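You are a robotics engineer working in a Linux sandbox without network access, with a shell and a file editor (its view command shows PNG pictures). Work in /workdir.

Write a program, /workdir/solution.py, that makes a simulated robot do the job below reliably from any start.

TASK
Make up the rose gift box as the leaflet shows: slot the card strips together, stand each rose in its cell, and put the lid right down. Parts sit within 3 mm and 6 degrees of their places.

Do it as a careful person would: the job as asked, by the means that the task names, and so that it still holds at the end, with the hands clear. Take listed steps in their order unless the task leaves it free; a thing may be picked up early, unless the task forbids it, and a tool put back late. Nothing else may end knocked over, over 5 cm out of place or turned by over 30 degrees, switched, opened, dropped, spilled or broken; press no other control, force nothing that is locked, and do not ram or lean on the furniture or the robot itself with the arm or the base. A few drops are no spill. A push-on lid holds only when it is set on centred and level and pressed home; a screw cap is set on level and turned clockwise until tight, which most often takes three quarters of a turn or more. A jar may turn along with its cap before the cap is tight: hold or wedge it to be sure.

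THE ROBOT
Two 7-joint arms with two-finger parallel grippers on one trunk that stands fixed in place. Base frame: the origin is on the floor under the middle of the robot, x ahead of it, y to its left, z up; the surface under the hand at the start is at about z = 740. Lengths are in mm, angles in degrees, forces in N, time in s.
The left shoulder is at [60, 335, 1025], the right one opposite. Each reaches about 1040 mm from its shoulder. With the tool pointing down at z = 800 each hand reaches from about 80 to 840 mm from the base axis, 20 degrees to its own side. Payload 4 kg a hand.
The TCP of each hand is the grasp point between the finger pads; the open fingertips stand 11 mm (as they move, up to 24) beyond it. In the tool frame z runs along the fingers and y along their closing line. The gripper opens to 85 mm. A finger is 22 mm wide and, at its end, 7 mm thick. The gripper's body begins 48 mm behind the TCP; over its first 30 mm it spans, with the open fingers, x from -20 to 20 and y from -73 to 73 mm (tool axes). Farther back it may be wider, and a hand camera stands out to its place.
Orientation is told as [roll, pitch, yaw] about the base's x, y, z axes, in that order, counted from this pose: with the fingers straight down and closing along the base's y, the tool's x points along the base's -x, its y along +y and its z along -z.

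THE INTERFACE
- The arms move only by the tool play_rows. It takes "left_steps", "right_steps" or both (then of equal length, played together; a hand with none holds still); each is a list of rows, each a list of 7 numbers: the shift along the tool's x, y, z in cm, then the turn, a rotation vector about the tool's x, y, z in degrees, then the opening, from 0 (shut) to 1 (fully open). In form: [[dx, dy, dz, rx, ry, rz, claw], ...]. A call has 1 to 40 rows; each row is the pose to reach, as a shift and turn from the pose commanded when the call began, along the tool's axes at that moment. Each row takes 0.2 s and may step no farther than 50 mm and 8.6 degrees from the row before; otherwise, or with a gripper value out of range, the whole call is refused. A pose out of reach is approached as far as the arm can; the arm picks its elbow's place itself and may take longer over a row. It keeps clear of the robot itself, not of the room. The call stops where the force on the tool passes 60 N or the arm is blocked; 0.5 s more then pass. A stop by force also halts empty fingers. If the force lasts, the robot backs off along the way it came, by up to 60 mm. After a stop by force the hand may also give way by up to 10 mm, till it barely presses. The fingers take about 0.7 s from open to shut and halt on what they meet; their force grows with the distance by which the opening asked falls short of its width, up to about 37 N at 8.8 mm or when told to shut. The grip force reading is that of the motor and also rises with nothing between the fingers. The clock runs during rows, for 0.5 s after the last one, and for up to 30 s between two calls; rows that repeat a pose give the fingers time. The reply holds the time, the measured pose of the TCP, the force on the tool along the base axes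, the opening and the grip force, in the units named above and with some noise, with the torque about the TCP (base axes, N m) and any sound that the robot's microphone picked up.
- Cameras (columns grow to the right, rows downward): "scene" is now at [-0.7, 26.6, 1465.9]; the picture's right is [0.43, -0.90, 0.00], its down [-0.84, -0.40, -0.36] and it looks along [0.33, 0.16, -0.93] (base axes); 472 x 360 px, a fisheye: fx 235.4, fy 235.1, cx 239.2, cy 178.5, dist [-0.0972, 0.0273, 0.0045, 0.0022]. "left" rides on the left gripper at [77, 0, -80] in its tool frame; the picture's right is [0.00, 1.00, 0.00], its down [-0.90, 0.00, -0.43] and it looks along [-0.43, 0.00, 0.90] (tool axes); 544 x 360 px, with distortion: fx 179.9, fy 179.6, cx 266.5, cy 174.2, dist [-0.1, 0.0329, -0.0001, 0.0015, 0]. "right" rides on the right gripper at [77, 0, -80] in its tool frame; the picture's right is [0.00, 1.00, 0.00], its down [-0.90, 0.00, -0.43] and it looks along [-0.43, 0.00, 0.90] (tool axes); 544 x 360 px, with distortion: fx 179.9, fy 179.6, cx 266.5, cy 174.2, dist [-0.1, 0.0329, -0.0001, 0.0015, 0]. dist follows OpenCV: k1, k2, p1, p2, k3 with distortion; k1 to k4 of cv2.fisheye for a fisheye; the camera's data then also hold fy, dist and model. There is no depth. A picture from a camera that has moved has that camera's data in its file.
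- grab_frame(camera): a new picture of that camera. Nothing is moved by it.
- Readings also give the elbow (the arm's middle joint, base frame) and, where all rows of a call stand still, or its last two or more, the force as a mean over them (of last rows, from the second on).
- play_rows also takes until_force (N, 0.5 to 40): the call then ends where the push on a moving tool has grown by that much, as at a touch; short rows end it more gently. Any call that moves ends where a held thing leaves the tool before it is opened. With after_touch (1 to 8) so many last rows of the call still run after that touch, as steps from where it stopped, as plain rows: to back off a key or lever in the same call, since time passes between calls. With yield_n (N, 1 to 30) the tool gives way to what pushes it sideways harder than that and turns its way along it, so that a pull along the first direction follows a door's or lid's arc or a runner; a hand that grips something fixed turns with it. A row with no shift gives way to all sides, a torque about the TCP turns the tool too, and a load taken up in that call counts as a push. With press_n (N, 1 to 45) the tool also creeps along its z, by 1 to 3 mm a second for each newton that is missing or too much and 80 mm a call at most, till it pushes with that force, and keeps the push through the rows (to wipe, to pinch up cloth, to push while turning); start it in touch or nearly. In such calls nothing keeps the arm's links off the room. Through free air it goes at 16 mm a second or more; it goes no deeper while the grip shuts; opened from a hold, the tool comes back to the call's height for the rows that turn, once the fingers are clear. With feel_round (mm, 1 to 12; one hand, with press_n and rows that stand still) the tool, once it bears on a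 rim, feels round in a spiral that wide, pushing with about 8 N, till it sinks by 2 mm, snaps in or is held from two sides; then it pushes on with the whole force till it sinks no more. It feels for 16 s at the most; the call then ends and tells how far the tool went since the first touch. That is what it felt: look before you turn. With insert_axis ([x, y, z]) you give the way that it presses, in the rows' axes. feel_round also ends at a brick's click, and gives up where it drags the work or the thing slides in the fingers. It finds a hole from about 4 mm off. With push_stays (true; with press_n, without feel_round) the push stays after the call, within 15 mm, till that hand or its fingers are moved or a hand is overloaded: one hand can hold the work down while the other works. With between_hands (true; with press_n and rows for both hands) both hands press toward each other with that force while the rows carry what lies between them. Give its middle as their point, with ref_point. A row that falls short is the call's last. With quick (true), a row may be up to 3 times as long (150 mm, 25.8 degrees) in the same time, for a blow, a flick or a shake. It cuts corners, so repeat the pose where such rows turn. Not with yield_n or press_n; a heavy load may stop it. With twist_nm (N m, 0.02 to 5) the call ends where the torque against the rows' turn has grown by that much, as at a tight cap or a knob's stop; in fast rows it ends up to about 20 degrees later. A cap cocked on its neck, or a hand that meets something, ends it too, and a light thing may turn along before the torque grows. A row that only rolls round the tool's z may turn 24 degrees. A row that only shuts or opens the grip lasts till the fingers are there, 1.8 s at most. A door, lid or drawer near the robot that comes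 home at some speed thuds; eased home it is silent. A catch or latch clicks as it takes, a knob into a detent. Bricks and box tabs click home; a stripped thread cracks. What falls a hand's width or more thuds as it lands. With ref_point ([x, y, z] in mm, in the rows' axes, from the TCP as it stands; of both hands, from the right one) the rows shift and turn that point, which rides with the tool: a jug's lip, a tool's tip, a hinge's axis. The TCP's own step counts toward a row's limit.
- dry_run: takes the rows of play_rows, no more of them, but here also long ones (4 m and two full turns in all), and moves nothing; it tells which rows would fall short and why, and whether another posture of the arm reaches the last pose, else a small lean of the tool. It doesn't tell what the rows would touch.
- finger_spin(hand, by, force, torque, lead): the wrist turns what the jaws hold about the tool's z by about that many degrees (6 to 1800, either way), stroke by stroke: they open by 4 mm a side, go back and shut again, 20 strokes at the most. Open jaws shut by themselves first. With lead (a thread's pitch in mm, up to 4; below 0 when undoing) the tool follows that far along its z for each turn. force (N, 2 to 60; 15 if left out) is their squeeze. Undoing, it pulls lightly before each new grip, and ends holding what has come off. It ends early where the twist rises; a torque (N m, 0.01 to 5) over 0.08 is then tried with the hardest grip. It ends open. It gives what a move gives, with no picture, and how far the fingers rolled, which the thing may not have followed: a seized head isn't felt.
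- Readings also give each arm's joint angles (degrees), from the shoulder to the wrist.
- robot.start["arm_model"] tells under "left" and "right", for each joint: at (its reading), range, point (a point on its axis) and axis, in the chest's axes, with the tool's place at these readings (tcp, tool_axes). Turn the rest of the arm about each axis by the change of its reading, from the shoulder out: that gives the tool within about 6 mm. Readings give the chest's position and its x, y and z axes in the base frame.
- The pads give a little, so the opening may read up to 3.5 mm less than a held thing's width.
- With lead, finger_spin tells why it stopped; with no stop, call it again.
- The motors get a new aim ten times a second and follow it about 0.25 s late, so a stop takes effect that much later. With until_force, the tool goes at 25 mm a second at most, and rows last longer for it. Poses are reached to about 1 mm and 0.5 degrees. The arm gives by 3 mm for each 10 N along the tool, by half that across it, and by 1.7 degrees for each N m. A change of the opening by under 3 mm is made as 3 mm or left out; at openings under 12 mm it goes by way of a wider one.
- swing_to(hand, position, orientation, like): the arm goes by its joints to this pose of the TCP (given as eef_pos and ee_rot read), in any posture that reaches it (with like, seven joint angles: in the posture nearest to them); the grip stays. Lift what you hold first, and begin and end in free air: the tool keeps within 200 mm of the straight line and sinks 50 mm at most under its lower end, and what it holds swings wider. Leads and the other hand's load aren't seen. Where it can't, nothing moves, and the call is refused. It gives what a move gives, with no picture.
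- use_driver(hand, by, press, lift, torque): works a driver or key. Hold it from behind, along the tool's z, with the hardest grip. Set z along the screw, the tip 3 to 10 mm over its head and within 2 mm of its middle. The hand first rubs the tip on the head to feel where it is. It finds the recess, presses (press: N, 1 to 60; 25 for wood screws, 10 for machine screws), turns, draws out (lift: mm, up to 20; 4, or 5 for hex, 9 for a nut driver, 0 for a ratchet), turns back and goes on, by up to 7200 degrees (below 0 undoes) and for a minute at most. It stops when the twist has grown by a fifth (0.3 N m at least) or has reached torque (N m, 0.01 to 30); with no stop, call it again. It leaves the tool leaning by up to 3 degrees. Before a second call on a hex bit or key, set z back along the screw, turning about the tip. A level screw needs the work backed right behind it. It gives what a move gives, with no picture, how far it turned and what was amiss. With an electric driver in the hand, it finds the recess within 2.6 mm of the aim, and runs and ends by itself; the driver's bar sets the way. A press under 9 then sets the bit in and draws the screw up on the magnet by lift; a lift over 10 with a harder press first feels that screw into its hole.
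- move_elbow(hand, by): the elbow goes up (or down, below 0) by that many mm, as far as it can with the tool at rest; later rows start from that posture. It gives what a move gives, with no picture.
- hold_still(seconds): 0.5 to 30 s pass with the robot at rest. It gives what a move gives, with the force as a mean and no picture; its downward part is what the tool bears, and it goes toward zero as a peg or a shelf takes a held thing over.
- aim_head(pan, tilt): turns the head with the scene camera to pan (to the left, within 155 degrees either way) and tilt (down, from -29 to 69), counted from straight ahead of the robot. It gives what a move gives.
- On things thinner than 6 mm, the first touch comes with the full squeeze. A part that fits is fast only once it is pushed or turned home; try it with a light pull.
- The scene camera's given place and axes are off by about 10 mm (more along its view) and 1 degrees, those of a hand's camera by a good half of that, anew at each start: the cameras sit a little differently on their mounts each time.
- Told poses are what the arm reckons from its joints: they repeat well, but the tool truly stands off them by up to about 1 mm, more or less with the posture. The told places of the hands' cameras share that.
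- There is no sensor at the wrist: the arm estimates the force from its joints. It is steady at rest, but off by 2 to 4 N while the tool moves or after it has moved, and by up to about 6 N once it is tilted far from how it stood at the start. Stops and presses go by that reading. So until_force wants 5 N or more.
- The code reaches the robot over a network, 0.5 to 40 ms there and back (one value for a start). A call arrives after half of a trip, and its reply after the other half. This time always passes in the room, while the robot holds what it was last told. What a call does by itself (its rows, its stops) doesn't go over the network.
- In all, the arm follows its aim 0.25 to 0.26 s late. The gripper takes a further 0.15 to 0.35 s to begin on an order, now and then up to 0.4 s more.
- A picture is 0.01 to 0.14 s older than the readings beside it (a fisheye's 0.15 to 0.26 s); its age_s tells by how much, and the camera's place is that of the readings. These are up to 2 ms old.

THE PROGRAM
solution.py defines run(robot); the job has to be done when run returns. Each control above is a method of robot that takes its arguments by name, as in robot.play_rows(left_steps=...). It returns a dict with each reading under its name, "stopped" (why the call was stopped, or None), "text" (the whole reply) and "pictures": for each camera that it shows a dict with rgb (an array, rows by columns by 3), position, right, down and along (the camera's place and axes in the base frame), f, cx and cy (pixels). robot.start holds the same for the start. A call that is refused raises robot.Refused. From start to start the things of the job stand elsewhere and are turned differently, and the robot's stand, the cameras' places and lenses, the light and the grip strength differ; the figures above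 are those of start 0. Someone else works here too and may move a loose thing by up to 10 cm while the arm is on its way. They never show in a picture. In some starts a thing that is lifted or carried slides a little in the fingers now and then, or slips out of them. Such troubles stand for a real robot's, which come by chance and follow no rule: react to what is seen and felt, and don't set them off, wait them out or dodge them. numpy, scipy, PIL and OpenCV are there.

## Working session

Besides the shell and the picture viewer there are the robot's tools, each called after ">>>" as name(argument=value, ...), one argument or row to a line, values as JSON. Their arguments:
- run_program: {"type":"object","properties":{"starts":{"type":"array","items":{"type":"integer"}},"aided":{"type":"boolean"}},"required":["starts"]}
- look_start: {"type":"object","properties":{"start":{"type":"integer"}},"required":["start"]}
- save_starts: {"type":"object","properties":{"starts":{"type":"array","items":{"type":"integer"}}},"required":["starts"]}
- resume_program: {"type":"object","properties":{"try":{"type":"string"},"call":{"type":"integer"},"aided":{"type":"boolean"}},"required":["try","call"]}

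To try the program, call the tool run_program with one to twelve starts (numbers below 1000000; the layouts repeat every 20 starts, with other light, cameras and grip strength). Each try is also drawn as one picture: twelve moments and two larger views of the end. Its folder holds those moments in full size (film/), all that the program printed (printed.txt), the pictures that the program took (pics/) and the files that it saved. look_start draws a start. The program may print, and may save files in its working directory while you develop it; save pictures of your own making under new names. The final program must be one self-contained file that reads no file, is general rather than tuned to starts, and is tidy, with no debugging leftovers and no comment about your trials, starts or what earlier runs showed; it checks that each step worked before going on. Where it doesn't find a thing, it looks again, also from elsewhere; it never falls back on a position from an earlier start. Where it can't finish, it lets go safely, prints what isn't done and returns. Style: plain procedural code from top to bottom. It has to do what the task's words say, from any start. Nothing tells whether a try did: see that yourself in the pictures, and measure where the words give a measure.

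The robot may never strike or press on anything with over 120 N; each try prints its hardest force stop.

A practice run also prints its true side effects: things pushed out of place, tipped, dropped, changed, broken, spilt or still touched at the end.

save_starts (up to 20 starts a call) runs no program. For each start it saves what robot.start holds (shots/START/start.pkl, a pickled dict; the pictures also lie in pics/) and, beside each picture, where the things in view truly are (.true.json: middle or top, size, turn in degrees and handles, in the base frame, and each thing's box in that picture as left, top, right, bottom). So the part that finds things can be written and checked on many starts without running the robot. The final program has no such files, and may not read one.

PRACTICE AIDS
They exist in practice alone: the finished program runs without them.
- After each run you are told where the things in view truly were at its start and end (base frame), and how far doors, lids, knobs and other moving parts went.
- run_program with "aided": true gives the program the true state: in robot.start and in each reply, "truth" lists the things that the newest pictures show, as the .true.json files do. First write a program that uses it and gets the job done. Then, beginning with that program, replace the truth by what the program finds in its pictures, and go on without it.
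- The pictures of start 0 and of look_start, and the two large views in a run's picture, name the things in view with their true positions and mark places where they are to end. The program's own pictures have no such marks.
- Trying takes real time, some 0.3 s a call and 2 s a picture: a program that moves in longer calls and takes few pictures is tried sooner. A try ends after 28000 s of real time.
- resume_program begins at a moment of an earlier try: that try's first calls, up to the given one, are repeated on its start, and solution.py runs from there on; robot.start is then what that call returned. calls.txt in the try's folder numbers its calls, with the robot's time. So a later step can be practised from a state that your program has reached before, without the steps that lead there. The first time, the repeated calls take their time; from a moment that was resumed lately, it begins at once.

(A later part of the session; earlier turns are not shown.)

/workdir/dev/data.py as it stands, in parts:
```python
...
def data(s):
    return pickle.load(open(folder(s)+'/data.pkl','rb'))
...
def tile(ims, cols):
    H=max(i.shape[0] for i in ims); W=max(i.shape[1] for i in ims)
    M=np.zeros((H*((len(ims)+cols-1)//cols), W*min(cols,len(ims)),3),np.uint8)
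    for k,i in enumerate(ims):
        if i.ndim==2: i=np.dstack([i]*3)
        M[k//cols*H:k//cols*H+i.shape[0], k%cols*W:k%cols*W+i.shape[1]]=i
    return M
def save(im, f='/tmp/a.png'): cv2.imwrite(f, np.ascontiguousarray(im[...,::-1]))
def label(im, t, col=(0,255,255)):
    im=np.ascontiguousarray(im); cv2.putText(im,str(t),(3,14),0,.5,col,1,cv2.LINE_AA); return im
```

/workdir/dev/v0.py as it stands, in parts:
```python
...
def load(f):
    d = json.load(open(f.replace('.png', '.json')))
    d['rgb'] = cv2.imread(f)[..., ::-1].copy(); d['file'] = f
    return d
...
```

```bash
cd /workdir && cat dev/p2.py; cat dev/shim.py; cat dev/build.sh; ls runs dev
```

```text
# ---------------------------------------------------------------- the roses

def spot_leaflet(pics):
    """The middle of the leaflet's foot, behind the tray: a line with wood before it and paper beyond it."""
    def pattern(x, y):
        return (x > 3) & (x < 15) & (abs(y) < 205), (x > -15) & (abs(y) < 240) & ((x < -3) | (x < 6) & (abs(y) > 218))

    tray = scene["tray"]
    xs, ys = tray[0] + np.arange(40, 340, 4.), tray[1] + np.arange(-450, 450, 4.)
    wood = np.nan_to_num(table_map(pics, "wood", xs, ys, TABLE), nan=.5)
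    return best_match(1 - wood, xs, ys, pattern, 240, range(-30, 31, 2))[0]


def spot_board(pics):
    xs, ys = around([520, -260], 330, 4.)
    wood = np.nan_to_num(table_map(pics, "wood", xs, ys, 750), nan=.5)
    return best_match(1 - wood, xs, ys, box_pattern(*BOARD_HALF), 200, range(0, 180, 2))[0]


def box_gap(points, spot, half, top):
    out = np.concatenate([abs(local(spot, points)[..., :2]) - half, points[..., 2:] - top], -1)
    return np.linalg.norm(np.maximum(out, 0), axis=-1) + np.minimum(out.max(-1), 0)


def leaflet_gap(points):
    x, y, z = np.moveaxis(local(scene["leaflet"], points), -1, 0)
    return np.maximum(.59 * (z - TABLE) - .81 * x, abs(y) - 215)


def gap(points, roses):
    """How far points are from the tray, the leaflet and these roses."""
    return np.min([box_gap(points, scene["tray"], FLANGE, RIM + 5), leaflet_gap(points)]
                  + [np.linalg.norm(points - rose["centre"], axis=-1) - 23 for rose in roses], 0)


def hand_points(pose, wide):
    """Points all over a hand that is open this wide: fingers, body, camera, cable box and wrist."""
    points = [(x, side * (wide / 2 + out), z) for x in (-11, 0, 11) for side in (-1, 1)
              for out, z in ((0, TIP_ROSE), (7, TIP_ROSE), (9, 8), (15, -8), (26, -25))]
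    points += [(x, y, -48) for x in (-20, 20) for y in range(-66, 67, 22)]
    points += [(x, y, -67) for x in (-57, 64, 90) for y in (-15, 15)]
    points += [(x, y, z) for x, y in ((55, 0), (-55, 0), (0, 55), (0, -55)) for z in (-120, -210, -300)]
    return pose[:3] + np.array(points) @ axes(pose).T


def spot_roses(pics):
    """The roses that lie outside the tray, the likeliest first."""
    xs, ys = around(scene["board"], 420, 3.)
    points = grid(xs, ys, 768)
    radius = np.linalg.norm(grid(*around([0, 0], 42, 3.), 0), axis=-1)
    inner, outer = radius < 17, (radius > 32) & (radius < 42)
    free = (leaflet_gap(points) > 8) & (box_gap(points, scene["tray"], WALL, 800) > 5)
    afar = np.maximum(np.linalg.norm(points[..., :2] - scene["board"][:2], axis=-1) - 260, 0) / 250
    green = np.nan_to_num(table_map(pics, "green", xs, ys, 772))
    roses = []
    for colour in ("red", "yellow", "pink"):
        bloom = np.nan_to_num(table_map(pics, colour, xs, ys, 768))
        score = (ndimage.correlate(np.maximum(bloom, green), inner / inner.sum())
                 - ndimage.correlate(bloom, outer / outer.sum()) - afar)
        score *= free & (ndimage.correlate(bloom, (radius < 23) / (radius < 23).sum()) > .2)
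        for _ in range(2):
            at = np.unravel_index(score.argmax(), score.shape)
            distance = np.linalg.norm(points - points[at], axis=-1)
            if score[at] > .5:
                roses.append({"colour": colour, "centre": points[at].copy(), "score": score[at],
                              "green": green[distance < 30].sum() * 9})
            score[distance < 36] = 0
    return sorted(roses, key=lambda rose: -rose["score"])


def rose_outline(pic, colour, centre):
    """The planes through the camera that touch a rose's outline, and those that touch its green base."""
    origin, frame = camera(pic)
    sight = (centre - origin) / np.linalg.norm(centre - origin)
    right = np.cross(sight, frame[:, 1])
    right /= np.linalg.norm(right)
    up = np.cross(sight, right)
    flat = grid(*around([0, 0], 48, .5), 0)
    patch = flat @ [right, up, sight]
    pixels = project(pic, centre + patch)
    parts, count = ndimage.label(ndimage.binary_opening(sample(pic[colour], pixels) > .5, iterations=4))
    votes = np.bincount(parts[np.linalg.norm(flat, axis=-1) < 25], minlength=count + 2)[1:]
    if votes.max() < 400:
        return None
    bloom = ndimage.binary_fill_holes(parts == votes.argmax() + 1)
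    parts, count = ndimage.label(ndimage.binary_opening(sample(pic["green"], pixels) > .5, iterations=2))
    votes = np.bincount(parts[ndimage.binary_dilation(bloom, iterations=8)], minlength=count + 2)[1:]
    green = (parts == votes.argmax() + 1) & (votes.max() > 30)
    hidden = ndimage.binary_dilation(sample(pic["hidden"], pixels, 1) > 0)
    ways = np.array([turn(angle)[:, 0] for angle in range(0, 360, 15)]) @ [right, up, sight]

    def planes(mask):
        if not mask.any():
            return np.zeros((0, 3))
        touch = (patch[mask] @ ways.T).argmax(0)
        edge = centre + patch[mask][touch] - origin
        normals = ways - sight * ((edge * ways).sum(1) / (edge @ sight))[:, None]
        return (normals / np.linalg.norm(normals, axis=1, keepdims=True))[~hidden[mask][touch]]

    return {"origin": origin, "sight": sight, "outline": planes(bloom | green), "base": planes(green),
            "green": green.sum() / 4}


def rose_errors(outlines, centre, axis, blur):
    errors = [[blur]]
    for seen in outlines:
        offset, facing = centre - seen["origin"], seen["sight"] @ axis
        errors.append(seen["outline"] @ offset + extent(ROSE, seen["outline"] @ axis) + blur)
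        margin = seen["base"] @ offset + extent(BASE, seen["base"] @ axis) + blur
        errors.append(np.where((seen["base"] @ axis < -.5) | (facing > .1), margin, np.minimum(margin, 0)))
        if len(margin) == 0:
            errors.append(np.full(24, 12 * max(0., facing + .6)))
    return np.concatenate(errors)


def fit_rose(pics, colour, centre):
    """A rose's middle and axis from its outlines in two pictures; None where no rose shows."""
    outlines = [rose_outline(pic, colour, centre) for pic in pics]
    if not all(seen and len(seen["outline"]) > 12 for seen in outlines):
        return None
    normals = np.concatenate([seen["outline"] for seen in outlines])
    reach = np.concatenate([seen["outline"] @ seen["origin"] for seen in outlines])
    upright = outlines[0]["green"] < 20
    guesses = []
    for tilt, yaw in [(0, 0)] if upright else [(t, y) for t in (25, 65, 90, 135, 175) for y in range(0, 360, 20)]:
        axis = rotation([0, 0, 0, 0, tilt, yaw])[:, 2]
        middle = np.linalg.lstsq(normals, reach - extent(ROSE, normals @ axis), rcond=None)[0]
        guesses.append((np.log1p(rose_errors(outlines, middle, axis, 0) ** 2 / 4).sum(), np.r_[middle, axis, 0]))

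    def errors(x):
        size = np.linalg.norm(x[3:6])
        return np.r_[rose_errors(outlines, x[:3], x[3:6] / size, x[6]), size - 1, 1000 * upright * x[3:5]]

    guesses.sort(key=lambda guess: guess[0])
    fit = min((least_squares(errors, x, loss="cauchy") for _, x in guesses[:3]), key=lambda fit: fit.cost)
    axis = fit.x[3:6] / np.linalg.norm(fit.x[3:6])
    if np.median(abs(fit.fun)) > 1.2 or not TABLE + 14 < fit.x[2] < RIM + 30:
        return None
    return {"colour": colour, "centre": fit.x[:3], "axis": axis, "tilt": np.degrees(np.arccos(axis[2]))}


def study_rose(hand, colour, centre, twist=110):
    """Looks at a rose from straight above and from aslant."""
    opening[hand] = 85
    yaw = wrist_yaw(hand, centre, twist)
    pics = [look_from(hand, view(hand, centre, 165, yaw, 0)), look_from(hand, view(hand, centre, 190, yaw, 33))]
    return fit_rose(pics, colour, centre)


def survey_roses(attempt):
    """All the roses that lie about, from above the board."""
    x, y, _ = scene["board"]
    dx, dy = ((0, 0), (-70, 60), (50, -60))[attempt % 3]
    park("right")
    opening["right"] = 85
    pics = overview("right", [(x + dx, y + dy - 130), (x + dx, y + dy + 130)])
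    return spot_roses(pics)


def turned_tilt(rose, grasp, pitch):
    """A held rose's tilt once the hand is at this pitch."""
    axis = axes([0, 0, 0, grasp[3], pitch, 0]) @ axes(grasp).T @ rose["axis"]
    return np.degrees(np.arccos(np.clip(axis[2], -1, 1)))


def best_pitch(rose, grasp):
    """The pitch at which a held rose is put down so that it rests nearest to upright, and its tilt at rest."""
    pitches = np.arange(-20, 46)
    tilts = np.array([turned_tilt(rose, grasp, pitch) for pitch in pitches])
    for rest, slack in ((0, 20), (66, 16), (134, 10)):
        best = abs(tilts - rest).argmin() if rest < rose["tilt"] - 20 else None
        if best is not None and abs(tilts[best] - rest) < slack:
            return pitches[best], rest
    return grasp[4], rose["tilt"]


def plan_grasp(hand, rose, others):
    """The grasp that has room for the hand and, for a fallen rose, lets it be turned up farthest."""
    centre, upright = rose["centre"], rose["tilt"] < 20
    options = []
    for twist in range(25, 336, 10):
        for pitch in [0] if upright else [0, -20, 25, 45]:
            pose = np.array([0, 0, 0, 0, pitch, wrist_yaw(hand, centre, twist)])
            pose[:3] = centre - axes(pose)[:, 2] * (TIP_ROSE + (3 if upright else -10))
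            pose = within_reach(hand, pose, centre)
            points = hand_points(pose, 56)
            ground = np.where(box_gap(points, scene["board"], BOARD_HALF, 999) < 8, BOARD, TABLE)
            lift = max(0, (ground + 2.5 - points[:, 2]).max())
            pose = raised(pose, lift)
            room = min(gap(hand_points(pose, 56) - back * axes(pose)[:, 2], others).min() for back in (0, 15, 30, 45))
            cost = 8 * max(0, 8 - room) + max(0, 20 - room) / 2 + abs(twist - 130) / 60
            cost += 2 * lift + abs(pose[3]) + abs(pose[4]) / 10 + 50 * (not -28 < pose[4] < 50)
            if not upright:
                cost += best_pitch(rose, pose)[1] / 4 + 40 * abs(axes(pose)[:, 1] @ rose["axis"])
            options.append((cost, pose))
    return min(options, key=lambda option: option[0])[1]


def take_rose(hand, rose, others):
    """Grips a rose and lifts it. Gives the grasp as it was made, or None."""
    pose = plan_grasp(hand, rose, others)
    above = np.r_[pose[:3] - 45 * axes(pose)[:, 2], pose[3:]]
    opening[hand] = 56
    travel(hand, within_reach(hand, above), 850)
    if feel(hand, pose, 4) < 3 and 34 < grip(hand, 28) < 52:
        pose = measured(hand)
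        move(hand, within_reach(hand, raised(aim[hand], 45)), 10)
        if width(hand) > 34:
            return pose
    else:
        grip(hand, 56)
        move(hand, within_reach(hand, above), 10)
    return None


def holding(rose, grasp, centre, angles):
    """The pose with these angles that has a held rose's middle at centre."""
    pose = np.r_[0, 0, 0, angles]
    pose[:3] = centre - axes(pose) @ axes(grasp).T @ (rose["centre"] - grasp[:3])
    return pose


def let_go(hand, pose, to):
    """Lowers a held rose to a pose, opens and draws back. Tells whether it was still held."""
    move(hand, within_reach(hand, raised(pose, 32)))
    if width(hand) < 34:
        return False
    feel(hand, pose)
    grip(hand, to)
    move(hand, within_reach(hand, np.r_[aim[hand][:3] - 35 * axes(aim[hand])[:, 2], aim[hand][3:]]), 10)
    return True


def put_on_board(hand, rose, grasp, others, next_hand):
    """Puts a held rose on a free place of the board, as near to upright as it gets. Gives that place."""
    pitch, rest = best_pitch(rose, grasp)
    tilt = turned_tilt(rose, grasp, pitch)
    z = BOARD + max(20, extent(ROSE, -np.cos(np.radians(tilt)))) + 1.5
    centres = place(scene["board"], grid(np.arange(-90, 91, 15), np.arange(-75, 76, 15), z).reshape(-1, 3))
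    options = []
    for centre, free in zip(centres, gap(centres, others)):
        edge = -box_gap(centre, scene["board"], BOARD_HALF, 999)
        cost = 2 * max(0, 45 - free) + max(0, 90 - free) / 4 + max(0, 65 - edge) / (2 if rest else 8)
        cost += max(0, np.linalg.norm((centre - shoulder(next_hand))[:2]) - 680) / 2
        for twist in range(70, 291, 20):
            pose = holding(rose, grasp, centre, [grasp[3], pitch, wrist_yaw(hand, centre, twist)])
            poses = [pose] + [np.r_[pose[:3], 0, other, pose[5]] for other in (-20, 45) if rest]
            room = min(gap(hand_points(other, 56), others).min() for other in poses)
            strain = max(stretch(hand, other) for other in poses) - REACH + 15
            options.append((cost + 4 * max(0, 15 - room) + max(0, strain) + abs(twist - 130) / 60, centre, pose))
    _, centre, pose = min(options, key=lambda option: option[0])
    pose = raised(pose, max(0, BOARD + 2 - hand_points(pose, 56)[:, 2].min()))
    travel(hand, within_reach(hand, raised(pose, 70)), 860)
    return centre if let_go(hand, within_reach(hand, pose, centre), 56) else None


def cell_centre(cell):
    return place(scene["tray"], [cell[1] * PITCH, cell[2] * PITCH / 2, FLOOR + 20])


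def put_in_cell(hand, rose, grasp, cell):
    """Stands a held rose in its cell, with the fingers across the cell's corners and just above its walls."""
    find_tray(hand, 45, 215)
    centre = cell_centre(cell)
    yaw = nearest(scene["tray"][2] + 45, aim[hand][5], 90)
    pose = within_reach(hand, holding(rose, grasp, centre, [grasp[3], grasp[4], yaw]), centre - [0, 0, 20])
    pose = raised(pose, max(1, RIM + 1.5 - hand_points(pose, 48)[:, 2].min()))
    return let_go(hand, pose, 49)


def cell_hand(cell):
    """The right hand serves the cells that it reaches with its fingers straight down."""
    pose = np.r_[cell_centre(cell)[:2], 800, 0, 0, 0]
    return "right" if stretch("right", pose) < max(REACH, stretch("left", pose)) else "left"


def bring_rose(cell, rose, others):
    """Takes one rose to its cell, by way of the board where it has to be turned up or handed on."""
    hand, last_hand, centre = "right", cell_hand(cell), rose["centre"]
    for _ in range(9):
        rose = study_rose(hand, cell[0], centre)
        grasp = take_rose(hand, rose, others) if rose else None
        if grasp is None:
            break
        if hand == last_hand and rose["tilt"] < 20 and abs(grasp[3:5]).max() < 6:
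            if put_in_cell(hand, rose, grasp, cell):
                return hand
            break
        stands = best_pitch(rose, grasp)[1] < 20
        centre = put_on_board(hand, rose, grasp, others, last_hand if stands else "right")
        if centre is None:
            break
        if stands and hand != last_hand:
            park(hand)
            hand = last_hand
    park(hand)
    return None


def fill_cell(cell):
    for attempt in range(6):
        roses = survey_roses(attempt)
        fitting = [rose for rose in roses if rose["colour"] == cell[0]]
        if not fitting:
            continue
        fitting.sort(key=lambda rose: rose["green"] / 1000 - rose["score"])
        rose = fitting[attempt // 2 % len(fitting)]
        hand = bring_rose(cell, rose, [other for other in roses if other is not rose])
        if hand:
            scene["seen"] = study_rose(hand, cell[0], cell_centre(cell))
            park(hand)
            return
    raise RuntimeError(f"a {cell[0]} rose isn't in its cell")


# ---------------------------------------------------------------- the lid

def spot_lid(pics):
    """The lid's rough spot, from the cross that its ribbon and bow make."""
    def pattern(x, y):
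        out = np.minimum(np.maximum(abs(x) - 7, abs(y) - 59), np.maximum(abs(x) - 32, abs(y) - 11))
        return out < -1, (out > 4) & (out < 16) & (abs(y) < 55)

    xs, ys = around([600, 250], 390, 3.)
    spot, score = best_match(np.nan_to_num(table_map(pics, "purple", xs, ys, 803)), xs, ys, pattern, 75)
    return spot if score > .55 else None


def ribbon_edges(eye):
    """The ribbon's edges that show from eye, in the lid's own frame: points, ways along and ways out."""
    edges = []
    for side in (-1, 1):
        end, outside = side * RIBBON_LONG, side * eye[1] - RIBBON_LONG
        for across in (-1, 1):
            x, out = across * RIBBON_WIDE, [across, 0, 0]
            edges += [([x, side * y, 0], [0, 1, 0], out) for y in range(24, 56, 3)]
            edges += [([x, end, -z], [0, 0, 1], out) for z in range(6, 40, 3) if outside > 20]
        edges += [([x, end, -RIBBON_DROP], [1, 0, 0], [0, 0, -1]) for x in (-3, -1, 1, 3) if outside > 20]
        edges += [([x, end, 0], [1, 0, 0], [0, side, 0]) for x in (-3, -1, 1, 3) if outside < -12]
    return [np.array(part, float) for part in zip(*edges)]


def fit_lid(pics, lid, firmness=.03):
    """The pose of the middle of the lid's top, from its ribbon; None where that doesn't show."""
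    start = lid
    for reach in (10, 6, 3, 2):
        marks = []
        for pic in pics:
            frame = rotation(lid)
            points, along, out = ribbon_edges((camera(pic)[0] - lid[:3]) @ frame)
            pixel, normal, strength = seek(pic, np.minimum(pic["tan"], .02), points @ frame.T + lid[:3],
                                           along @ frame.T, out @ frame.T, reach)
            marks.append(np.c_[points, pixel, normal][strength > .015])
        if min(map(len, marks)) < 20:
            return None

        def errors(x):
            return np.concatenate([misfit(pic, found, found[:, :3] @ rotation(x).T + x[:3])
                                   for pic, found in zip(pics, marks)] + [(x - start) * [.01, .01, .01, .03, firmness, .01]])

        fit = settle(errors, lid, reach)
        lid = fit.x
    return lid if np.median(abs(fit.fun)) < .6 else None


def study_lid(spot):
    """Looks at the lid along its ribbon and across it."""
    top = np.r_[spot[:2], 800]
    along = nearest(spot[2] + 90, wrist_yaw("left", spot, 110), 180)
    across = easy_yaw("left", spot, spot[2])
    opening["left"] = 85
    pics = [look_from("left", view("left", top, 210, along, 42)), look_from("left", view("left", top, 170, across))]
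    return fit_lid(pics, np.r_[top, 0, 0, across])


def take_lid():
    """Grips the lid by the knot of its bow and lifts it. Gives the lid's place and rotation in the tool's frame."""
    for dx, dy in ((0, 0), (-60, -100), (0, 100), (-80, 0)):
        spot = spot_lid(overview("left", [(580 + dx, 300 + dy)]))
        lid = None if spot is None else study_lid(spot)
        if lid is None:
            continue
        pose = np.r_[lid[:3] + rotation(lid)[:, 2] * (TIP_SHUT + 3), lid[3:]]
        opening["left"] = 36
        move("left", np.r_[pose[:3] + 28 * rotation(lid)[:, 2], pose[3:]])
        if feel("left", pose) < 3 and 8 < grip("left", 0) < 26:
            move("left", within_reach("left", raised(pose, 60)), 8)
            if width("left") > 8:
                return np.array([0, 0, TIP_SHUT + 3]), np.diag([-1., 1, -1])
        grip("left", 36)
    raise RuntimeError("the lid isn't to be found")


def put_lid():
    offset, frame = take_lid()
    for _ in range(4):
        pic = find_tray("left", 0, 240)
        held = measured("left")
        lid = fit_lid([pic], posed(held[:3] + axes(held) @ offset, axes(held) @ frame, held[5]), 3)
        if lid is not None:
            offset, frame = (lid[:3] - held[:3]) @ axes(held), axes(held).T @ rotation(lid)
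        tray = scene["tray"]
        yaw = nearest(tray[2], held[5], 180)
        tool = turn(yaw) @ frame.T
        pose = posed(place(tray, [0, 0, FLOOR + LID_HIGH]) - tool @ offset, tool * [-1, 1, -1], yaw)
        move("left", raised(pose, 60))
        move("left", raised(pose, 45), 5, hold=1)
        if feel("left", raised(pose, -3), 2) < 6:
            grip("left", 36)
            move("left", raised(pose, 35), 8)
            return
        move("left", raised(pose, 50), 5)
    raise RuntimeError("the lid doesn't go down")


# ---------------------------------------------------------------- the job

def run(the_robot):
    global robot
    robot = the_robot
    now.update(robot.start)
    for hand in SIDE:
        aim[hand], mount[hand], opening[hand] = np.zeros(6), np.zeros(6), 85.
        aim[hand] = measured(hand)
    try:
        for hand in SIDE:
            park(hand)
        calibrate("left")
        park("left")
        make_grid()
        park("left")
        calibrate("right")
        park("right")
        pics = overview("right", [(520, -380), (520, -180), (520, 20)])
        scene["board"], scene["leaflet"] = spot_board(pics), spot_leaflet(pics)
        for cell in CELLS:
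            fill_cell(cell)
        put_lid()
        park("left")
        print("done")
    except RuntimeError as trouble:
        print("not done:", trouble)


# ======== development logging
import pickle as _pk, time as _tm
_F = open('log.txt', 'w'); _PICS = []
def _r(v):
    if isinstance(v, dict): return {k: _r(x) for k, x in v.items() if k not in ('rgb',)} if 'rgb' not in v else 'pic%d' % v.get('n', -1)
    if isinstance(v, (list, tuple)): return [_r(x) for x in v]
    if isinstance(v, np.ndarray): return np.round(v, 1).tolist() if v.size < 13 else 'arr'
    if isinstance(v, (float, np.floating)): return round(float(v), 1)
    if isinstance(v, np.integer): return int(v)
    return v
def dbg(*a): print(*[_r(x) for x in a], file=_F, flush=True)
def _wrap(name, args=True):
    f = globals()[name]
    def g(*a, **k):
        r = f(*a, **k); dbg('  ', name, *(a if args else ()), '->', r); return r
    globals()[name] = g
def _enter(name):
    f = globals()[name]
    def g(*a, **k):
        dbg('==', name, *a, 't', now.get('time'), 'calls', _N[0]); return f(*a, **k)
    globals()[name] = g
for _n in ('spot_tray', 'fit_tray', 'spot_strip', 'fit_strip', 'strip_end', 'spot_leaflet', 'spot_board', 'fit_rose', 'plan_grasp', 'spot_lid', 'fit_lid', 'take_rose', 'put_on_board', 'put_in_cell', 'spot_roses'):
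    if _n in globals(): _wrap(_n, False)
for _n in ('calibrate', 'slot_strip', 'fill_cell', 'put_lid'):
    if _n in globals(): _enter(_n)
_N = [0]
class _Spy:
    def __init__(s, r): s.r = r; s.start = r.start; s.Refused = r.Refused
    def __getattr__(s, n):
        def f(**k):
            _N[0] += 1; r = getattr(s.r, n)(**k)
            if n == 'grab_frame': s.truth = r.get('truth')
            return r
        return f
_move = move
def move(hand, goal, *a, **k):
    ok = _move(hand, goal, *a, **k)
    dbg('     ', _N[0], hand[0], np.array(goal, float), 'e', measured(hand)-goal, 'F', np.array(now[hand+'_ft_force']), 'w', width(hand), '' if ok else 'MISS J %s %s' % (np.round(now[hand+'_joint angles']).astype(int).tolist(), (now['stopped'] or '')[:70]), *[l for l in now['text'].split('\n') if 'sound' in l.lower() or 'hear' in l.lower()])
    return ok
_look = look
_LAST = {}
def look(hand):
    p = _look(hand); p['n'] = len(_PICS)
    _PICS.append({k: v for k, v in p.items() if k in ('position', 'right', 'down', 'along', 'f', 'cx', 'cy', 'fy', 'dist', 'rgb', 'hand', 'n')})
    _PICS[-1].update(pose=measured(hand), truth=robot.truth, mount=mount[hand].copy(), cast=cast[hand], scene=dict(scene), width=width(hand), call=_N[0])
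    dbg('    pic', p['n'], 'call', _N[0], *['%s%s y%s t%s' % (t['name'][:9], t['centre'], t['yaw'], t['tilt']) for t in robot.truth or [] if np.linalg.norm(np.array(t['centre'])-measured(hand)[:3]) < 75])
    return p
_run = run
def run(r):
    try: _run(_Spy(r))
    finally:
        dbg('end', mount, scene, 'calls', _N[0], 'pics', len(_PICS)); _pk.dump(_PICS, open('data.pkl', 'wb'))
cd /workdir; cat dev/p1.py dev/p2.py > dev/prog.py
if [ "$1" = clean ]; then cp dev/prog.py solution.py; else cat dev/prog.py dev/shim.py > solution.py; fi
python3 -m py_compile solution.py
dev:
build.sh
c1.py
c2.py
c3.py
c4.py
c5.py
c6.py
c7.py
c8.py
c9.py
data.py
e1.py
eye.py
fix.pkl
lib0.py
mont.py
motion.py
p1.py
p2.py
prog.py
shim.py
t1.py
truth.json
v0.py

runs:
002_start1
003_start2
004_start2
005_start2
006_start2
007_start5
008_start4
009_start0
009_start1
009_start10
009_start2
009_start3
009_start5
009_start6
009_start7
009_start8
009_start9
010_start11
010_start12
010_start13
010_start14
010_start15
010_start16
010_start17
010_start18
010_start19
011_start10
012_start2
012_start9
```

View /workdir/runs/012_start9/film.png

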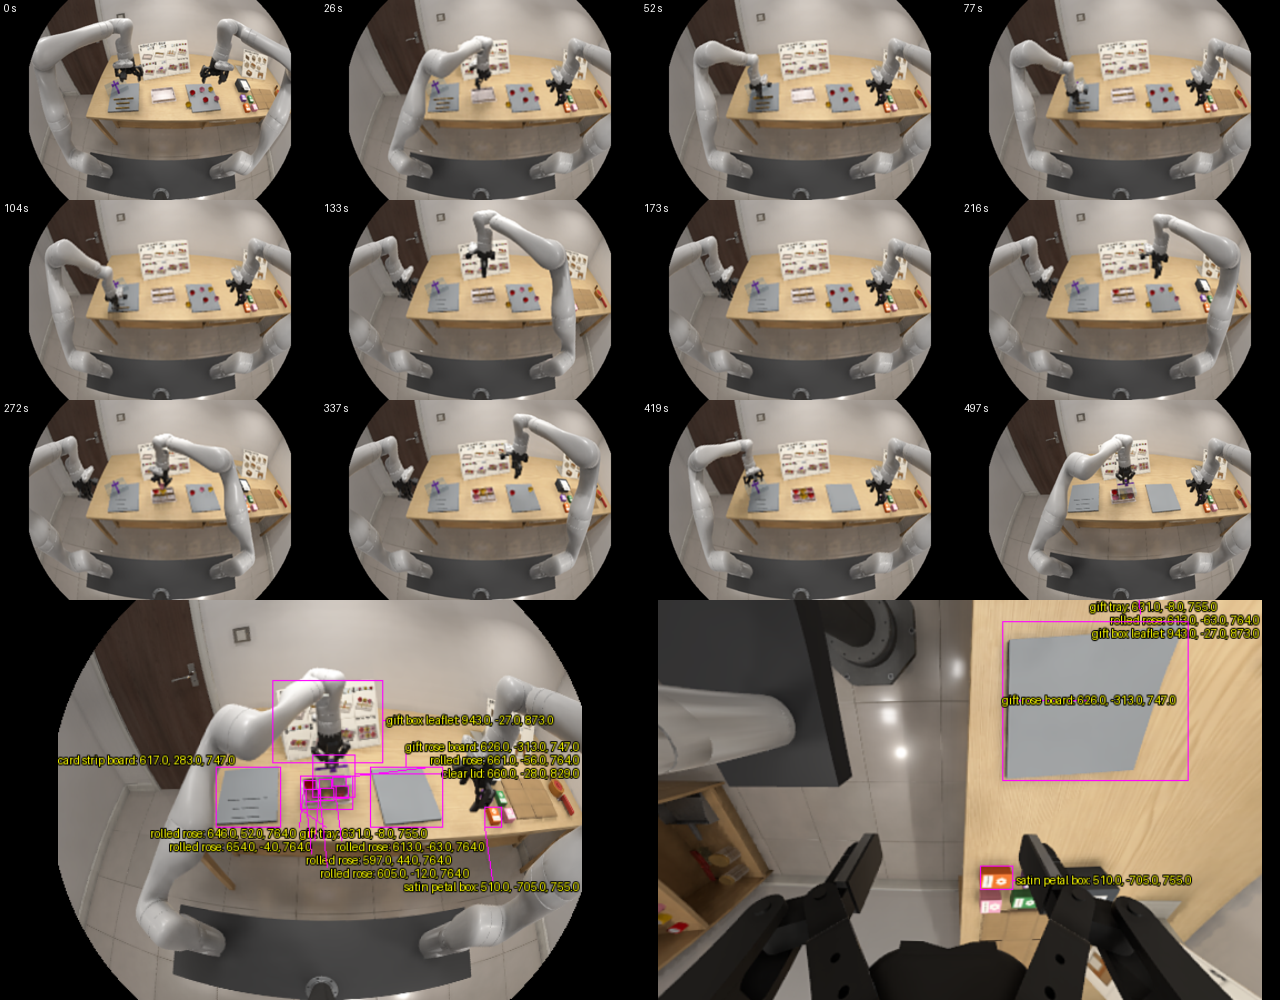

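```bash
cd /workdir && ls runs/012_start9 runs/012_start9/film; cat runs/012_start9/printed.txt; python3 -c "
import json
t=json.load(open('dev/truth.json'))
print(type(t))
k=list(t.keys())[0] if isinstance(t,dict) else 0
print(json.dumps(t[k])[:3000])
"; cat dev/data.py
```

```text
runs/012_start9:
calls.txt
data.pkl
film
film.png
log.txt
pics
printed.txt
solution.py

runs/012_start9/film:
00_0s.png
01_26s.png
02_52s.png
03_77s.png
04_104s.png
05_133s.png
06_173s.png
07_216s.png
08_272s.png
09_337s.png
10_419s.png
11_497s.png
not done: the lid doesn't go down
<class 'dict'>
[{"name": "gift tray", "centre": [587.0, 79.0, 755.0], "size": [174.0, 122.0, 30.0], "yaw": 54.0, "tilt": 0, "foot_top_z": [740.0, 770.0]}, {"name": "long card strip", "centre": [529.0, 383.0, 757.0], "size": [155.0, 2.0, 26.0], "yaw": -98.0, "tilt": 0, "foot_top_z": [744.0, 770.0]}, {"name": "short card strip", "centre": [489.0, 388.0, 757.0], "size": [102.0, 2.0, 26.0], "yaw": -98.0, "tilt": 0, "foot_top_z": [744.0, 770.0]}, {"name": "short card strip", "centre": [450.0, 393.0, 757.0], "size": [102.0, 2.0, 26.0], "yaw": -98.0, "tilt": 0, "foot_top_z": [744.0, 770.0]}, {"name": "rolled rose", "centre": [684.0, -165.0, 774.0], "size": [41.0, 41.0, 40.0], "yaw": -16.0, "tilt": 0, "foot_top_z": [754.0, 794.0]}, {"name": "rolled rose", "centre": [508.0, -145.0, 774.0], "size": [41.0, 41.0, 40.0], "yaw": -88.0, "tilt": 0, "foot_top_z": [754.0, 794.0]}, {"name": "rolled rose", "centre": [602.0, -189.0, 774.0], "size": [41.0, 41.0, 40.0], "yaw": -179.0, "tilt": 0, "foot_top_z": [754.0, 794.0]}, {"name": "rolled rose", "centre": [499.0, -309.0, 774.0], "size": [41.0, 41.0, 40.0], "yaw": 21.0, "tilt": 0, "foot_top_z": [754.0, 794.0]}, {"name": "rolled rose", "centre": [601.0, -278.0, 774.0], "size": [41.0,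 41.0, 40.0], "yaw": -122.0, "tilt": 0, "foot_top_z": [754.0, 794.0]}, {"name": "rolled rose", "centre": [530.0, -210.0, 774.0], "size": [41.0, 41.0, 40.0], "yaw": -90.0, "tilt": 0, "foot_top_z": [754.0, 794.0]}, {"name": "clear lid", "centre": [687.0, 295.0, 786.0], "size": [170.0, 118.0, 70.0], "yaw": 105.0, "tilt": 6, "foot_top_z": [740.0, 832.0]}, {"name": "card strip board", "centre": [559.0, 379.0, 747.0], "size": [230.0, 260.0, 14.0], "yaw": -98.0, "tilt": 0, "foot_top_z": [740.0, 754.0]}, {"name": "gift rose board", "centre": [580.0, -210.0, 747.0], "size": [230.0, 260.0, 14.0], "yaw": -90.0, "tilt": 0, "foot_top_z": [740.0, 754.0]}]
import pickle, glob, numpy as np, json, cv2
def folder(s):
    return [f for f in glob.glob(f'/workdir/runs/0[01][089]_start{s}')][0]
def data(s):
    return pickle.load(open(folder(s)+'/data.pkl','rb'))
TRUTH = json.load(open('/workdir/dev/truth.json'))
def tile(ims, cols):
    H=max(i.shape[0] for i in ims); W=max(i.shape[1] for i in ims)
    M=np.zeros((H*((len(ims)+cols-1)//cols), W*min(cols,len(ims)),3),np.uint8)
    for k,i in enumerate(ims):
        if i.ndim==2: i=np.dstack([i]*3)
        M[k//cols*H:k//cols*H+i.shape[0], k%cols*W:k%cols*W+i.shape[1]]=i
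    return M
def save(im, f='/tmp/a.png'): cv2.imwrite(f, np.ascontiguousarray(im[...,::-1]))
def label(im, t, col=(0,255,255)):
    im=np.ascontiguousarray(im); cv2.putText(im,str(t),(3,14),0,.5,col,1,cv2.LINE_AA); return im
```

```bash
cd /workdir && grep -v '^      ' runs/012_start9/log.txt | cut -c1-230 | sed -n 1,140p
```

```text
== calibrate left t 7.0 calls 2
    pic 0 call 4
   spot_tray -> [638.0, -10.0, -81.0]
    pic 1 call 6
   spot_tray -> [635.0, -19.0, -81.0]
    pic 2 call 8
   spot_tray -> [641.0, -13.0, -81.0]
    pic 3 call 10
   spot_tray -> [635.0, -10.0, -78.0]
    pic 4 call 12
   spot_tray -> [641.0, -4.0, -81.0]
    pic 5 call 14
   spot_tray -> [635.0, -4.0, -81.0]
    pic 6 call 17
   spot_tray -> [629.0, -7.0, -81.0]
== slot_strip 155.0 0 0 t 40.7 calls 20
    pic 7 call 22
   spot_strip -> [586.0, 280.0, 96.0]
    pic 8 call 25
   strip_end -> -76.5
   strip_end -> 77.0
   fit_strip -> [586.2, 281.0, 95.5]
    pic 9 call 32 long card[637.0, -26.0, 841.0] y-81.0 t0
   spot_tray -> [634.0, -14.0, -81.0]
   fit_tray -> [633.9, -10.7, -81.1]
   strip_end -> -85.6
== slot_strip 102.0 -26.2 90 t 66.1 calls 37
    pic 10 call 40
   spot_strip -> [545.5, 277.0, 96.0]
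    pic 11 call 43
   strip_end -> -50.9
   strip_end -> 50.0
   fit_strip -> [546.2, 277.2, 95.5]
    pic 12 call 50 short car[596.0, -17.0, 840.0] y-171.0 t0
   spot_tray -> [630.9, -10.7, -81.0]
   fit_tray -> [633.8, -11.5, -81.1]
   strip_end -> -82.9
== slot_strip 102.0 26.2 90 t 93.4 calls 55
    pic 13 call 58
   spot_strip -> [506.5, 271.0, 96.0]
    pic 14 call 61
   strip_end -> -49.0
   strip_end -> 51.3
   fit_strip -> [506.1, 273.0, 95.5]
    pic 15 call 68 short car[596.0, -18.0, 840.0] y-171.0 t0
   spot_tray -> [630.8, -11.5, -81.0]
   fit_tray -> [633.9, -11.8, -81.2]
   strip_end -> -82.9
== calibrate right t 130.5 calls 76
    pic 16 call 78
   spot_tray -> [627.9, -11.8, -81.0]
    pic 17 call 80
   spot_tray -> [630.9, -14.8, -81.0]
    pic 18 call 82
   spot_tray -> [630.9, -11.8, -81.0]
    pic 19 call 84
   spot_tray -> [636.9, -8.8, -81.0]
    pic 20 call 86
   spot_tray -> [630.9, -5.8, -81.0]
    pic 21 call 88
   spot_tray -> [630.9, -8.8, -81.0]
    pic 22 call 91
   spot_tray -> [636.9, -8.8, -81.0]
    pic 23 call 96
    pic 24 call 98
    pic 25 call 100
   spot_board -> [626.0, -314.0, 6.0]
   spot_leaflet -> [853.5, -49.3, 16.0]
== fill_cell ['red', -1, 1] t 169.2 calls 100
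    pic 26 call 103
    pic 27 call 105
   spot_roses -> [{'colour': 'red', 'centre': [572.0, -317.0, 768.0], 'score': 1.0, 'green': 0.0}, {'colour': 'red', 'centre': [641.0, -227.0, 768.0], 'score': 1.0, 'green': 0.0}, {'colour': 'yellow', 'centre': [542.0, -185.0, 768
    pic 28 call 107
    pic 29 call 109
   fit_rose -> {'colour': 'red', 'centre': [575.5, -316.8, 775.7], 'axis': [0.0, 0.0, 1.0], 'tilt': 0.0}
   plan_grasp -> [575.5, -316.8, 800.7, 0.0, 0.0, -123.0]
   take_rose -> [575.2, -316.6, 800.7, -0.1, 0.0, -123.0]
    pic 30 call 118 rolled ro[622.0, -2.0, 858.0] y2.0 t1
   spot_tray -> [630.5, -11.3, -84.0]
   fit_tray -> [633.6, -11.4, -81.4]
   put_in_cell -> True
    pic 31 call 125
    pic 32 call 127
   fit_rose -> {'colour': 'red', 'centre': [652.4, 44.9, 766.4], 'axis': [0.0, 0.0, 1.0], 'tilt': 0.0}
== fill_cell ['yellow', 0, 1] t 211.7 calls 130
    pic 33 call 133
    pic 34 call 135
   spot_roses -> [{'colour': 'red', 'centre': [641.0, -227.0, 768.0], 'score': 1.0, 'green': 0.0}, {'colour': 'yellow', 'centre': [539.0, -185.0, 768.0], 'score': 1.0, 'green': 0.0}, {'colour': 'yellow', 'centre': [683.0, -386.0, 
    pic 35 call 137
    pic 36 call 139
   fit_rose -> {'colour': 'yellow', 'centre': [542.7, -185.4, 760.7], 'axis': [0.0, 0.0, 1.0], 'tilt': 0.0}
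   plan_grasp -> [542.7, -185.4, 785.7, 0.0, 0.0, -107.8]
   take_rose -> [542.4, -185.6, 785.8, -0.1, -0.1, -107.6]
    pic 37 call 148 rolled ro[621.0, -2.0, 859.0] y-1.0 t0
   spot_tray -> [630.6, -11.4, -84.0]
   fit_tray -> [633.4, -11.4, -81.4]
   put_in_cell -> True
    pic 38 call 155
    pic 39 call 157
   fit_rose -> {'colour': 'yellow', 'centre': [659.8, -8.2, 765.6], 'axis': [0.0, -0.0, 1.0], 'tilt': 0.0}
== fill_cell ['pink', 1, 1] t 250.1 calls 160
    pic 40 call 163
    pic 41 call 165
   spot_roses -> [{'colour': 'yellow', 'centre': [683.0, -386.0, 768.0], 'score': 1.0, 'green': 0.0}, {'colour': 'pink', 'centre': [584.0, -413.0, 768.0], 'score': 1.0, 'green': 0.0}, {'colour': 'pink', 'centre': [674.0, -311.0, 7
    pic 42 call 167
    pic 43 call 169
   fit_rose -> {'colour': 'pink', 'centre': [588.8, -411.5, 774.2], 'axis': [0.0, 0.0, 1.0], 'tilt': 0.0}
   plan_grasp -> [588.8, -411.5, 799.2, 0.0, 0.0, -133.2]
   take_rose -> [588.6, -411.9, 799.3, -0.1, 0.0, -133.1]
    pic 44 call 178 rolled ro[620.0, -2.0, 859.0] y110.0 t0
   spot_tray -> [630.4, -11.4, -84.0]
   fit_tray -> [633.6, -11.5, -81.4]
   put_in_cell -> True
    pic 45 call 185
    pic 46 call 187
   fit_rose -> {'colour': 'pink', 'centre': [668.6, -59.9, 766.8], 'axis': [-0.0, 0.0, 1.0], 'tilt': 0.0}
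== fill_cell ['pink', -1, -1] t 291.2 calls 190
    pic 47 call 193
    pic 48 call 195
   spot_roses -> [{'colour': 'yellow', 'centre': [683.0, -386.0, 768.0], 'score': 1.0, 'green': 0.0}, {'colour': 'pink', 'centre': [674.0, -308.0, 768.0], 'score': 1.0, 'green': 0.0}, {'colour': 'red', 'centre': [641.0, -227.0, 76
    pic 49 call 197
    pic 50 call 199
   fit_rose -> {'colour': 'pink', 'centre': [675.0, -308.7, 774.4], 'axis': [0.0, 0.0, 1.0], 'tilt': 0.0}
   plan_grasp -> [675.0, -308.7, 799.4, 0.0, 0.0, -122.5]
   take_rose -> [674.9, -309.1, 799.9, 0.0, -0.1, -122.7]
    pic 51 call 208 rolled ro[621.0, -2.0, 858.0] y1.0 t0
   spot_tray -> [630.6, -11.5, -81.0]
   fit_tray -> [633.4, -11.3, -81.4]
   put_in_cell -> True
    pic 52 call 215
    pic 53 call 217
   fit_rose -> {'colour': 'pink', 'centre': [598.9, 37.5, 763.7], 'axis': [-0.0, 0.0, 1.0], 'tilt': 0.0}
== fill_cell ['yellow', 0, -1] t 332.4 calls 220
    pic 54 call 223
    pic 55 call 225
   spot_roses -> [{'colour': 'yellow', 'centre': [683.0, -386.0, 768.0], 'score': 1.0, 'green': 0.0}, {'colour': 'red', 'centre': [641.0, -227.0, 768.0], 'score': 1.0, 'green': 0.0}]
    pic 56 call 227
    pic 57 call 229
   fit_rose -> {'colour': 'yellow', 'centre': [681.6, -384.4, 774.3], 'axis': [0.0, 0.0, 1.0], 'tilt': 0.0}
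   plan_grasp -> [681.6, -384.4, 799.3, 0.0, 0.0, -129.5]
```

```bash
cd /workdir && grep -n 'put_lid' -A40 runs/012_start9/log.txt | cut -c1-200; python3 -c "
import pickle,sys
sys.path.insert(0,'dev')
from data import *
D=pickle.load(open('runs/012_start9/data.pkl','rb'))
print(len(D))
save(tile([cv2.resize(label(D[i]['rgb'].copy(),i),None,fx=1.4,fy=1.4,interpolation=cv2.INTER_CUBIC) for i in (69,70,71,72)],2))
"
```

```text
360:== put_lid t 414.1 calls 280
361-      281 l [580.0, 300.0, 1030.0, 0.0, 0.0, 90.0] e [0.3, -0.7, -0.3, -0.1, 0.0, -0.2] F [-0.6, 0.9, -1.2] w 13.9 
362-    pic 68 call 282
363-   spot_lid -> [693.0, 361.0, 123.0]
364-      283 l [639.7, 326.4, 876.1, 0.0, 0.0, 33.0] e [0.5, -0.5, 0.1, 0.0, -0.1, 0.1] F [-0.8, -0.5, -1.5] w 84.7 
365-    pic 69 call 284
366-      285 l [690.9, 364.2, 873.4, 0.0, 0.0, 123.0] e [0.1, -0.3, -0.2, 0.1, 0.1, 0.1] F [-0.5, 0.8, -2.9] w 84.7 
367-    pic 70 call 286
368-   fit_lid -> [686.6, 357.4, 803.7, -0.3, 0.3, 122.9]
369-      287 l [686.2, 357.5, 858.7, -0.3, 0.3, 122.9] e [-0.2, -0.8, -0.1, -0.2, 0.1, 0.2] F [-0.2, 0.5, -1.6] w 36.4 
370-      288 l [686.4, 357.4, 830.7, -0.3, 0.3, 122.9] e [-0.4, -0.5, -0.6, -0.1, 0.1, 0.2] F [-1.5, 1.1, -1.5] w 36.4 
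371-      289 l [686.4, 357.4, 830.7, -0.3, 0.3, 122.9] e [0.3, -0.4, 0.3, -0.1, 0.1, 0.1] F [-2.1, -1.3, 1.6] w 18.0 
372-      290 l [686.4, 357.4, 890.7, -0.3, 0.3, 122.9] e [-0.5, 0.5, -1.0, -0.1, 0.1, 0.2] F [0.2, 0.3, -3.4] w 18.0 
373-      291 l [637.5, -37.3, 906.6, 0.0, 0.0, 98.6] e [-0.1, 0.1, 0.3, 0.1, -0.1, 0.2] F [-0.7, 0.3, -2.9] w 18.0 
374-    pic 71 call 292 clear lid[637.0, -37.0, 865.0] y99.0 t1
375-   spot_tray -> [609.5, -47.3, -171.0]
376-   fit_tray -> [604.4, -42.7, -171.0]
377-   fit_lid -> [635.6, -37.0, 879.2, -1.8, -0.1, 97.1]
378-      293 l [604.3, -45.4, 881.0, 1.9, -0.1, 10.7] e [-0.7, 0.5, -1.1, -0.1, -0.0, 0.0] F [-0.9, 0.6, -1.9] w 18.0 
379-      294 l [604.3, -45.4, 866.0, 1.9, -0.1, 10.7] e [-0.4, -0.1, -0.1, -0.1, -0.0, 0.0] F [-1.0, 0.9, -1.9] w 18.0 
380-      295 l [604.3, -45.4, 818.0, 1.9, -0.1, 10.7] e [0.6, -0.5, 26.6, 0.2, -0.0, 0.0] F [-0.2, -0.4, 0.3] w 17.7 MISS J [28, 62, -23, 44, 22, 78, 125] stopped in row 15 (left hand): the force on 
381-      296 l [604.3, -45.4, 818.0, 1.9, -0.1, 10.7] e [0.6, -0.5, 26.1, 0.1, -0.1, 0.0] F [0.3, -1.6, 0.3] w 18.0 MISS J [28, 62, -23, 44, 22, 78, 125] stopped in row 6 (left hand): the force on th
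382-      297 l [604.3, -45.4, 871.0, 1.9, -0.1, 10.7] e [-0.1, 0.8, -0.6, -0.3, 0.1, 0.0] F [-1.0, 0.7, -2.6] w 18.0 
383-      298 l [604.3, -45.4, 880.0, 1.9, -0.1, 10.7] e [-0.5, 1.0, -0.6, -0.3, 0.1, 0.0] F [-1.7, 1.2, -2.5] w 18.0 
384-      299 l [578.4, -46.8, 906.6, 0.0, 0.0, 9.0] e [-0.6, 1.2, -0.2, -0.5, 0.1, 0.0] F [-1.2, -0.1, -2.5] w 18.0 
385-    pic 72 call 300 clear lid[579.0, -46.0, 865.0] y9.0 t3
386-   spot_tray -> [616.4, -9.7, -258.0]
387-   fit_tray -> None
388-      301 l [578.4, -46.8, 950.0, 0.0, 0.0, 9.0] e [-0.9, 0.7, -0.2, -0.4, 0.1, 0.0] F [-1.7, 0.5, -2.9] w 18.0 
389-      302 l [564.4, -42.7, 1030.0, 0.0, 0.0, 90.0] e [-0.5, 0.8, -0.5, 0.1, 0.2, 0.0] F [-1.3, 0.9, -2.2] w 18.0 
390-    pic 73 call 303 clear lid[564.0, -41.0, 988.0] y90.0 t3
391-   spot_tray -> [631.4, -15.7, -261.0]
392-      304 l [635.5, -41.7, 906.6, 0.0, 0.0, 99.0] e [-0.6, 0.6, -1.5, 0.0, 0.1, -0.1] F [-1.1, 1.1, -2.7] w 18.0 
393-    pic 74 call 305 clear lid[635.0, -40.0, 864.0] y99.0 t3
394-   spot_tray -> [610.4, -48.7, -351.0]
395-   fit_tray -> [611.4, -39.7, -351.3]
396-   fit_lid -> [632.5, -40.8, 878.2, -2.1, 0.2, 96.6]
397-      306 l [611.5, -36.2, 880.1, 2.1, -0.1, 191.0] e [-0.3, 0.6, -0.9, 0.2, -0.2, 0.1] F [-0.8, 0.9, -1.3] w 18.0 
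398-      307 l [611.5, -36.2, 865.1, 2.1, -0.1, 191.0] e [-0.2, 0.6, -0.3, 0.2, -0.1, 0.0] F [-1.3, 0.9, -2.1] w 18.0 
399-      308 l [611.5, -36.2, 817.1, 2.1, -0.1, 191.0] e [-0.7, -0.8, 29.5, -0.0, 0.2, -0.2] F [-0.3, -1.2, -0.5] w 18.0 MISS J [35, 57, 6, 50, -6, 71, -41] stopped in row 14 (left hand): the force o
400-      309 l [611.5, -36.2, 817.1, 2.1, -0.1, 191.0] e [0.2, 0.5, 29.3, 0.1, 0.0, -0.2] F [-1.2, -0.8, -0.8] w 18.0 MISS J [35, 57, 5, 50, -7, 71, -40] stopped in row 5 (left hand): the force on th
77
```

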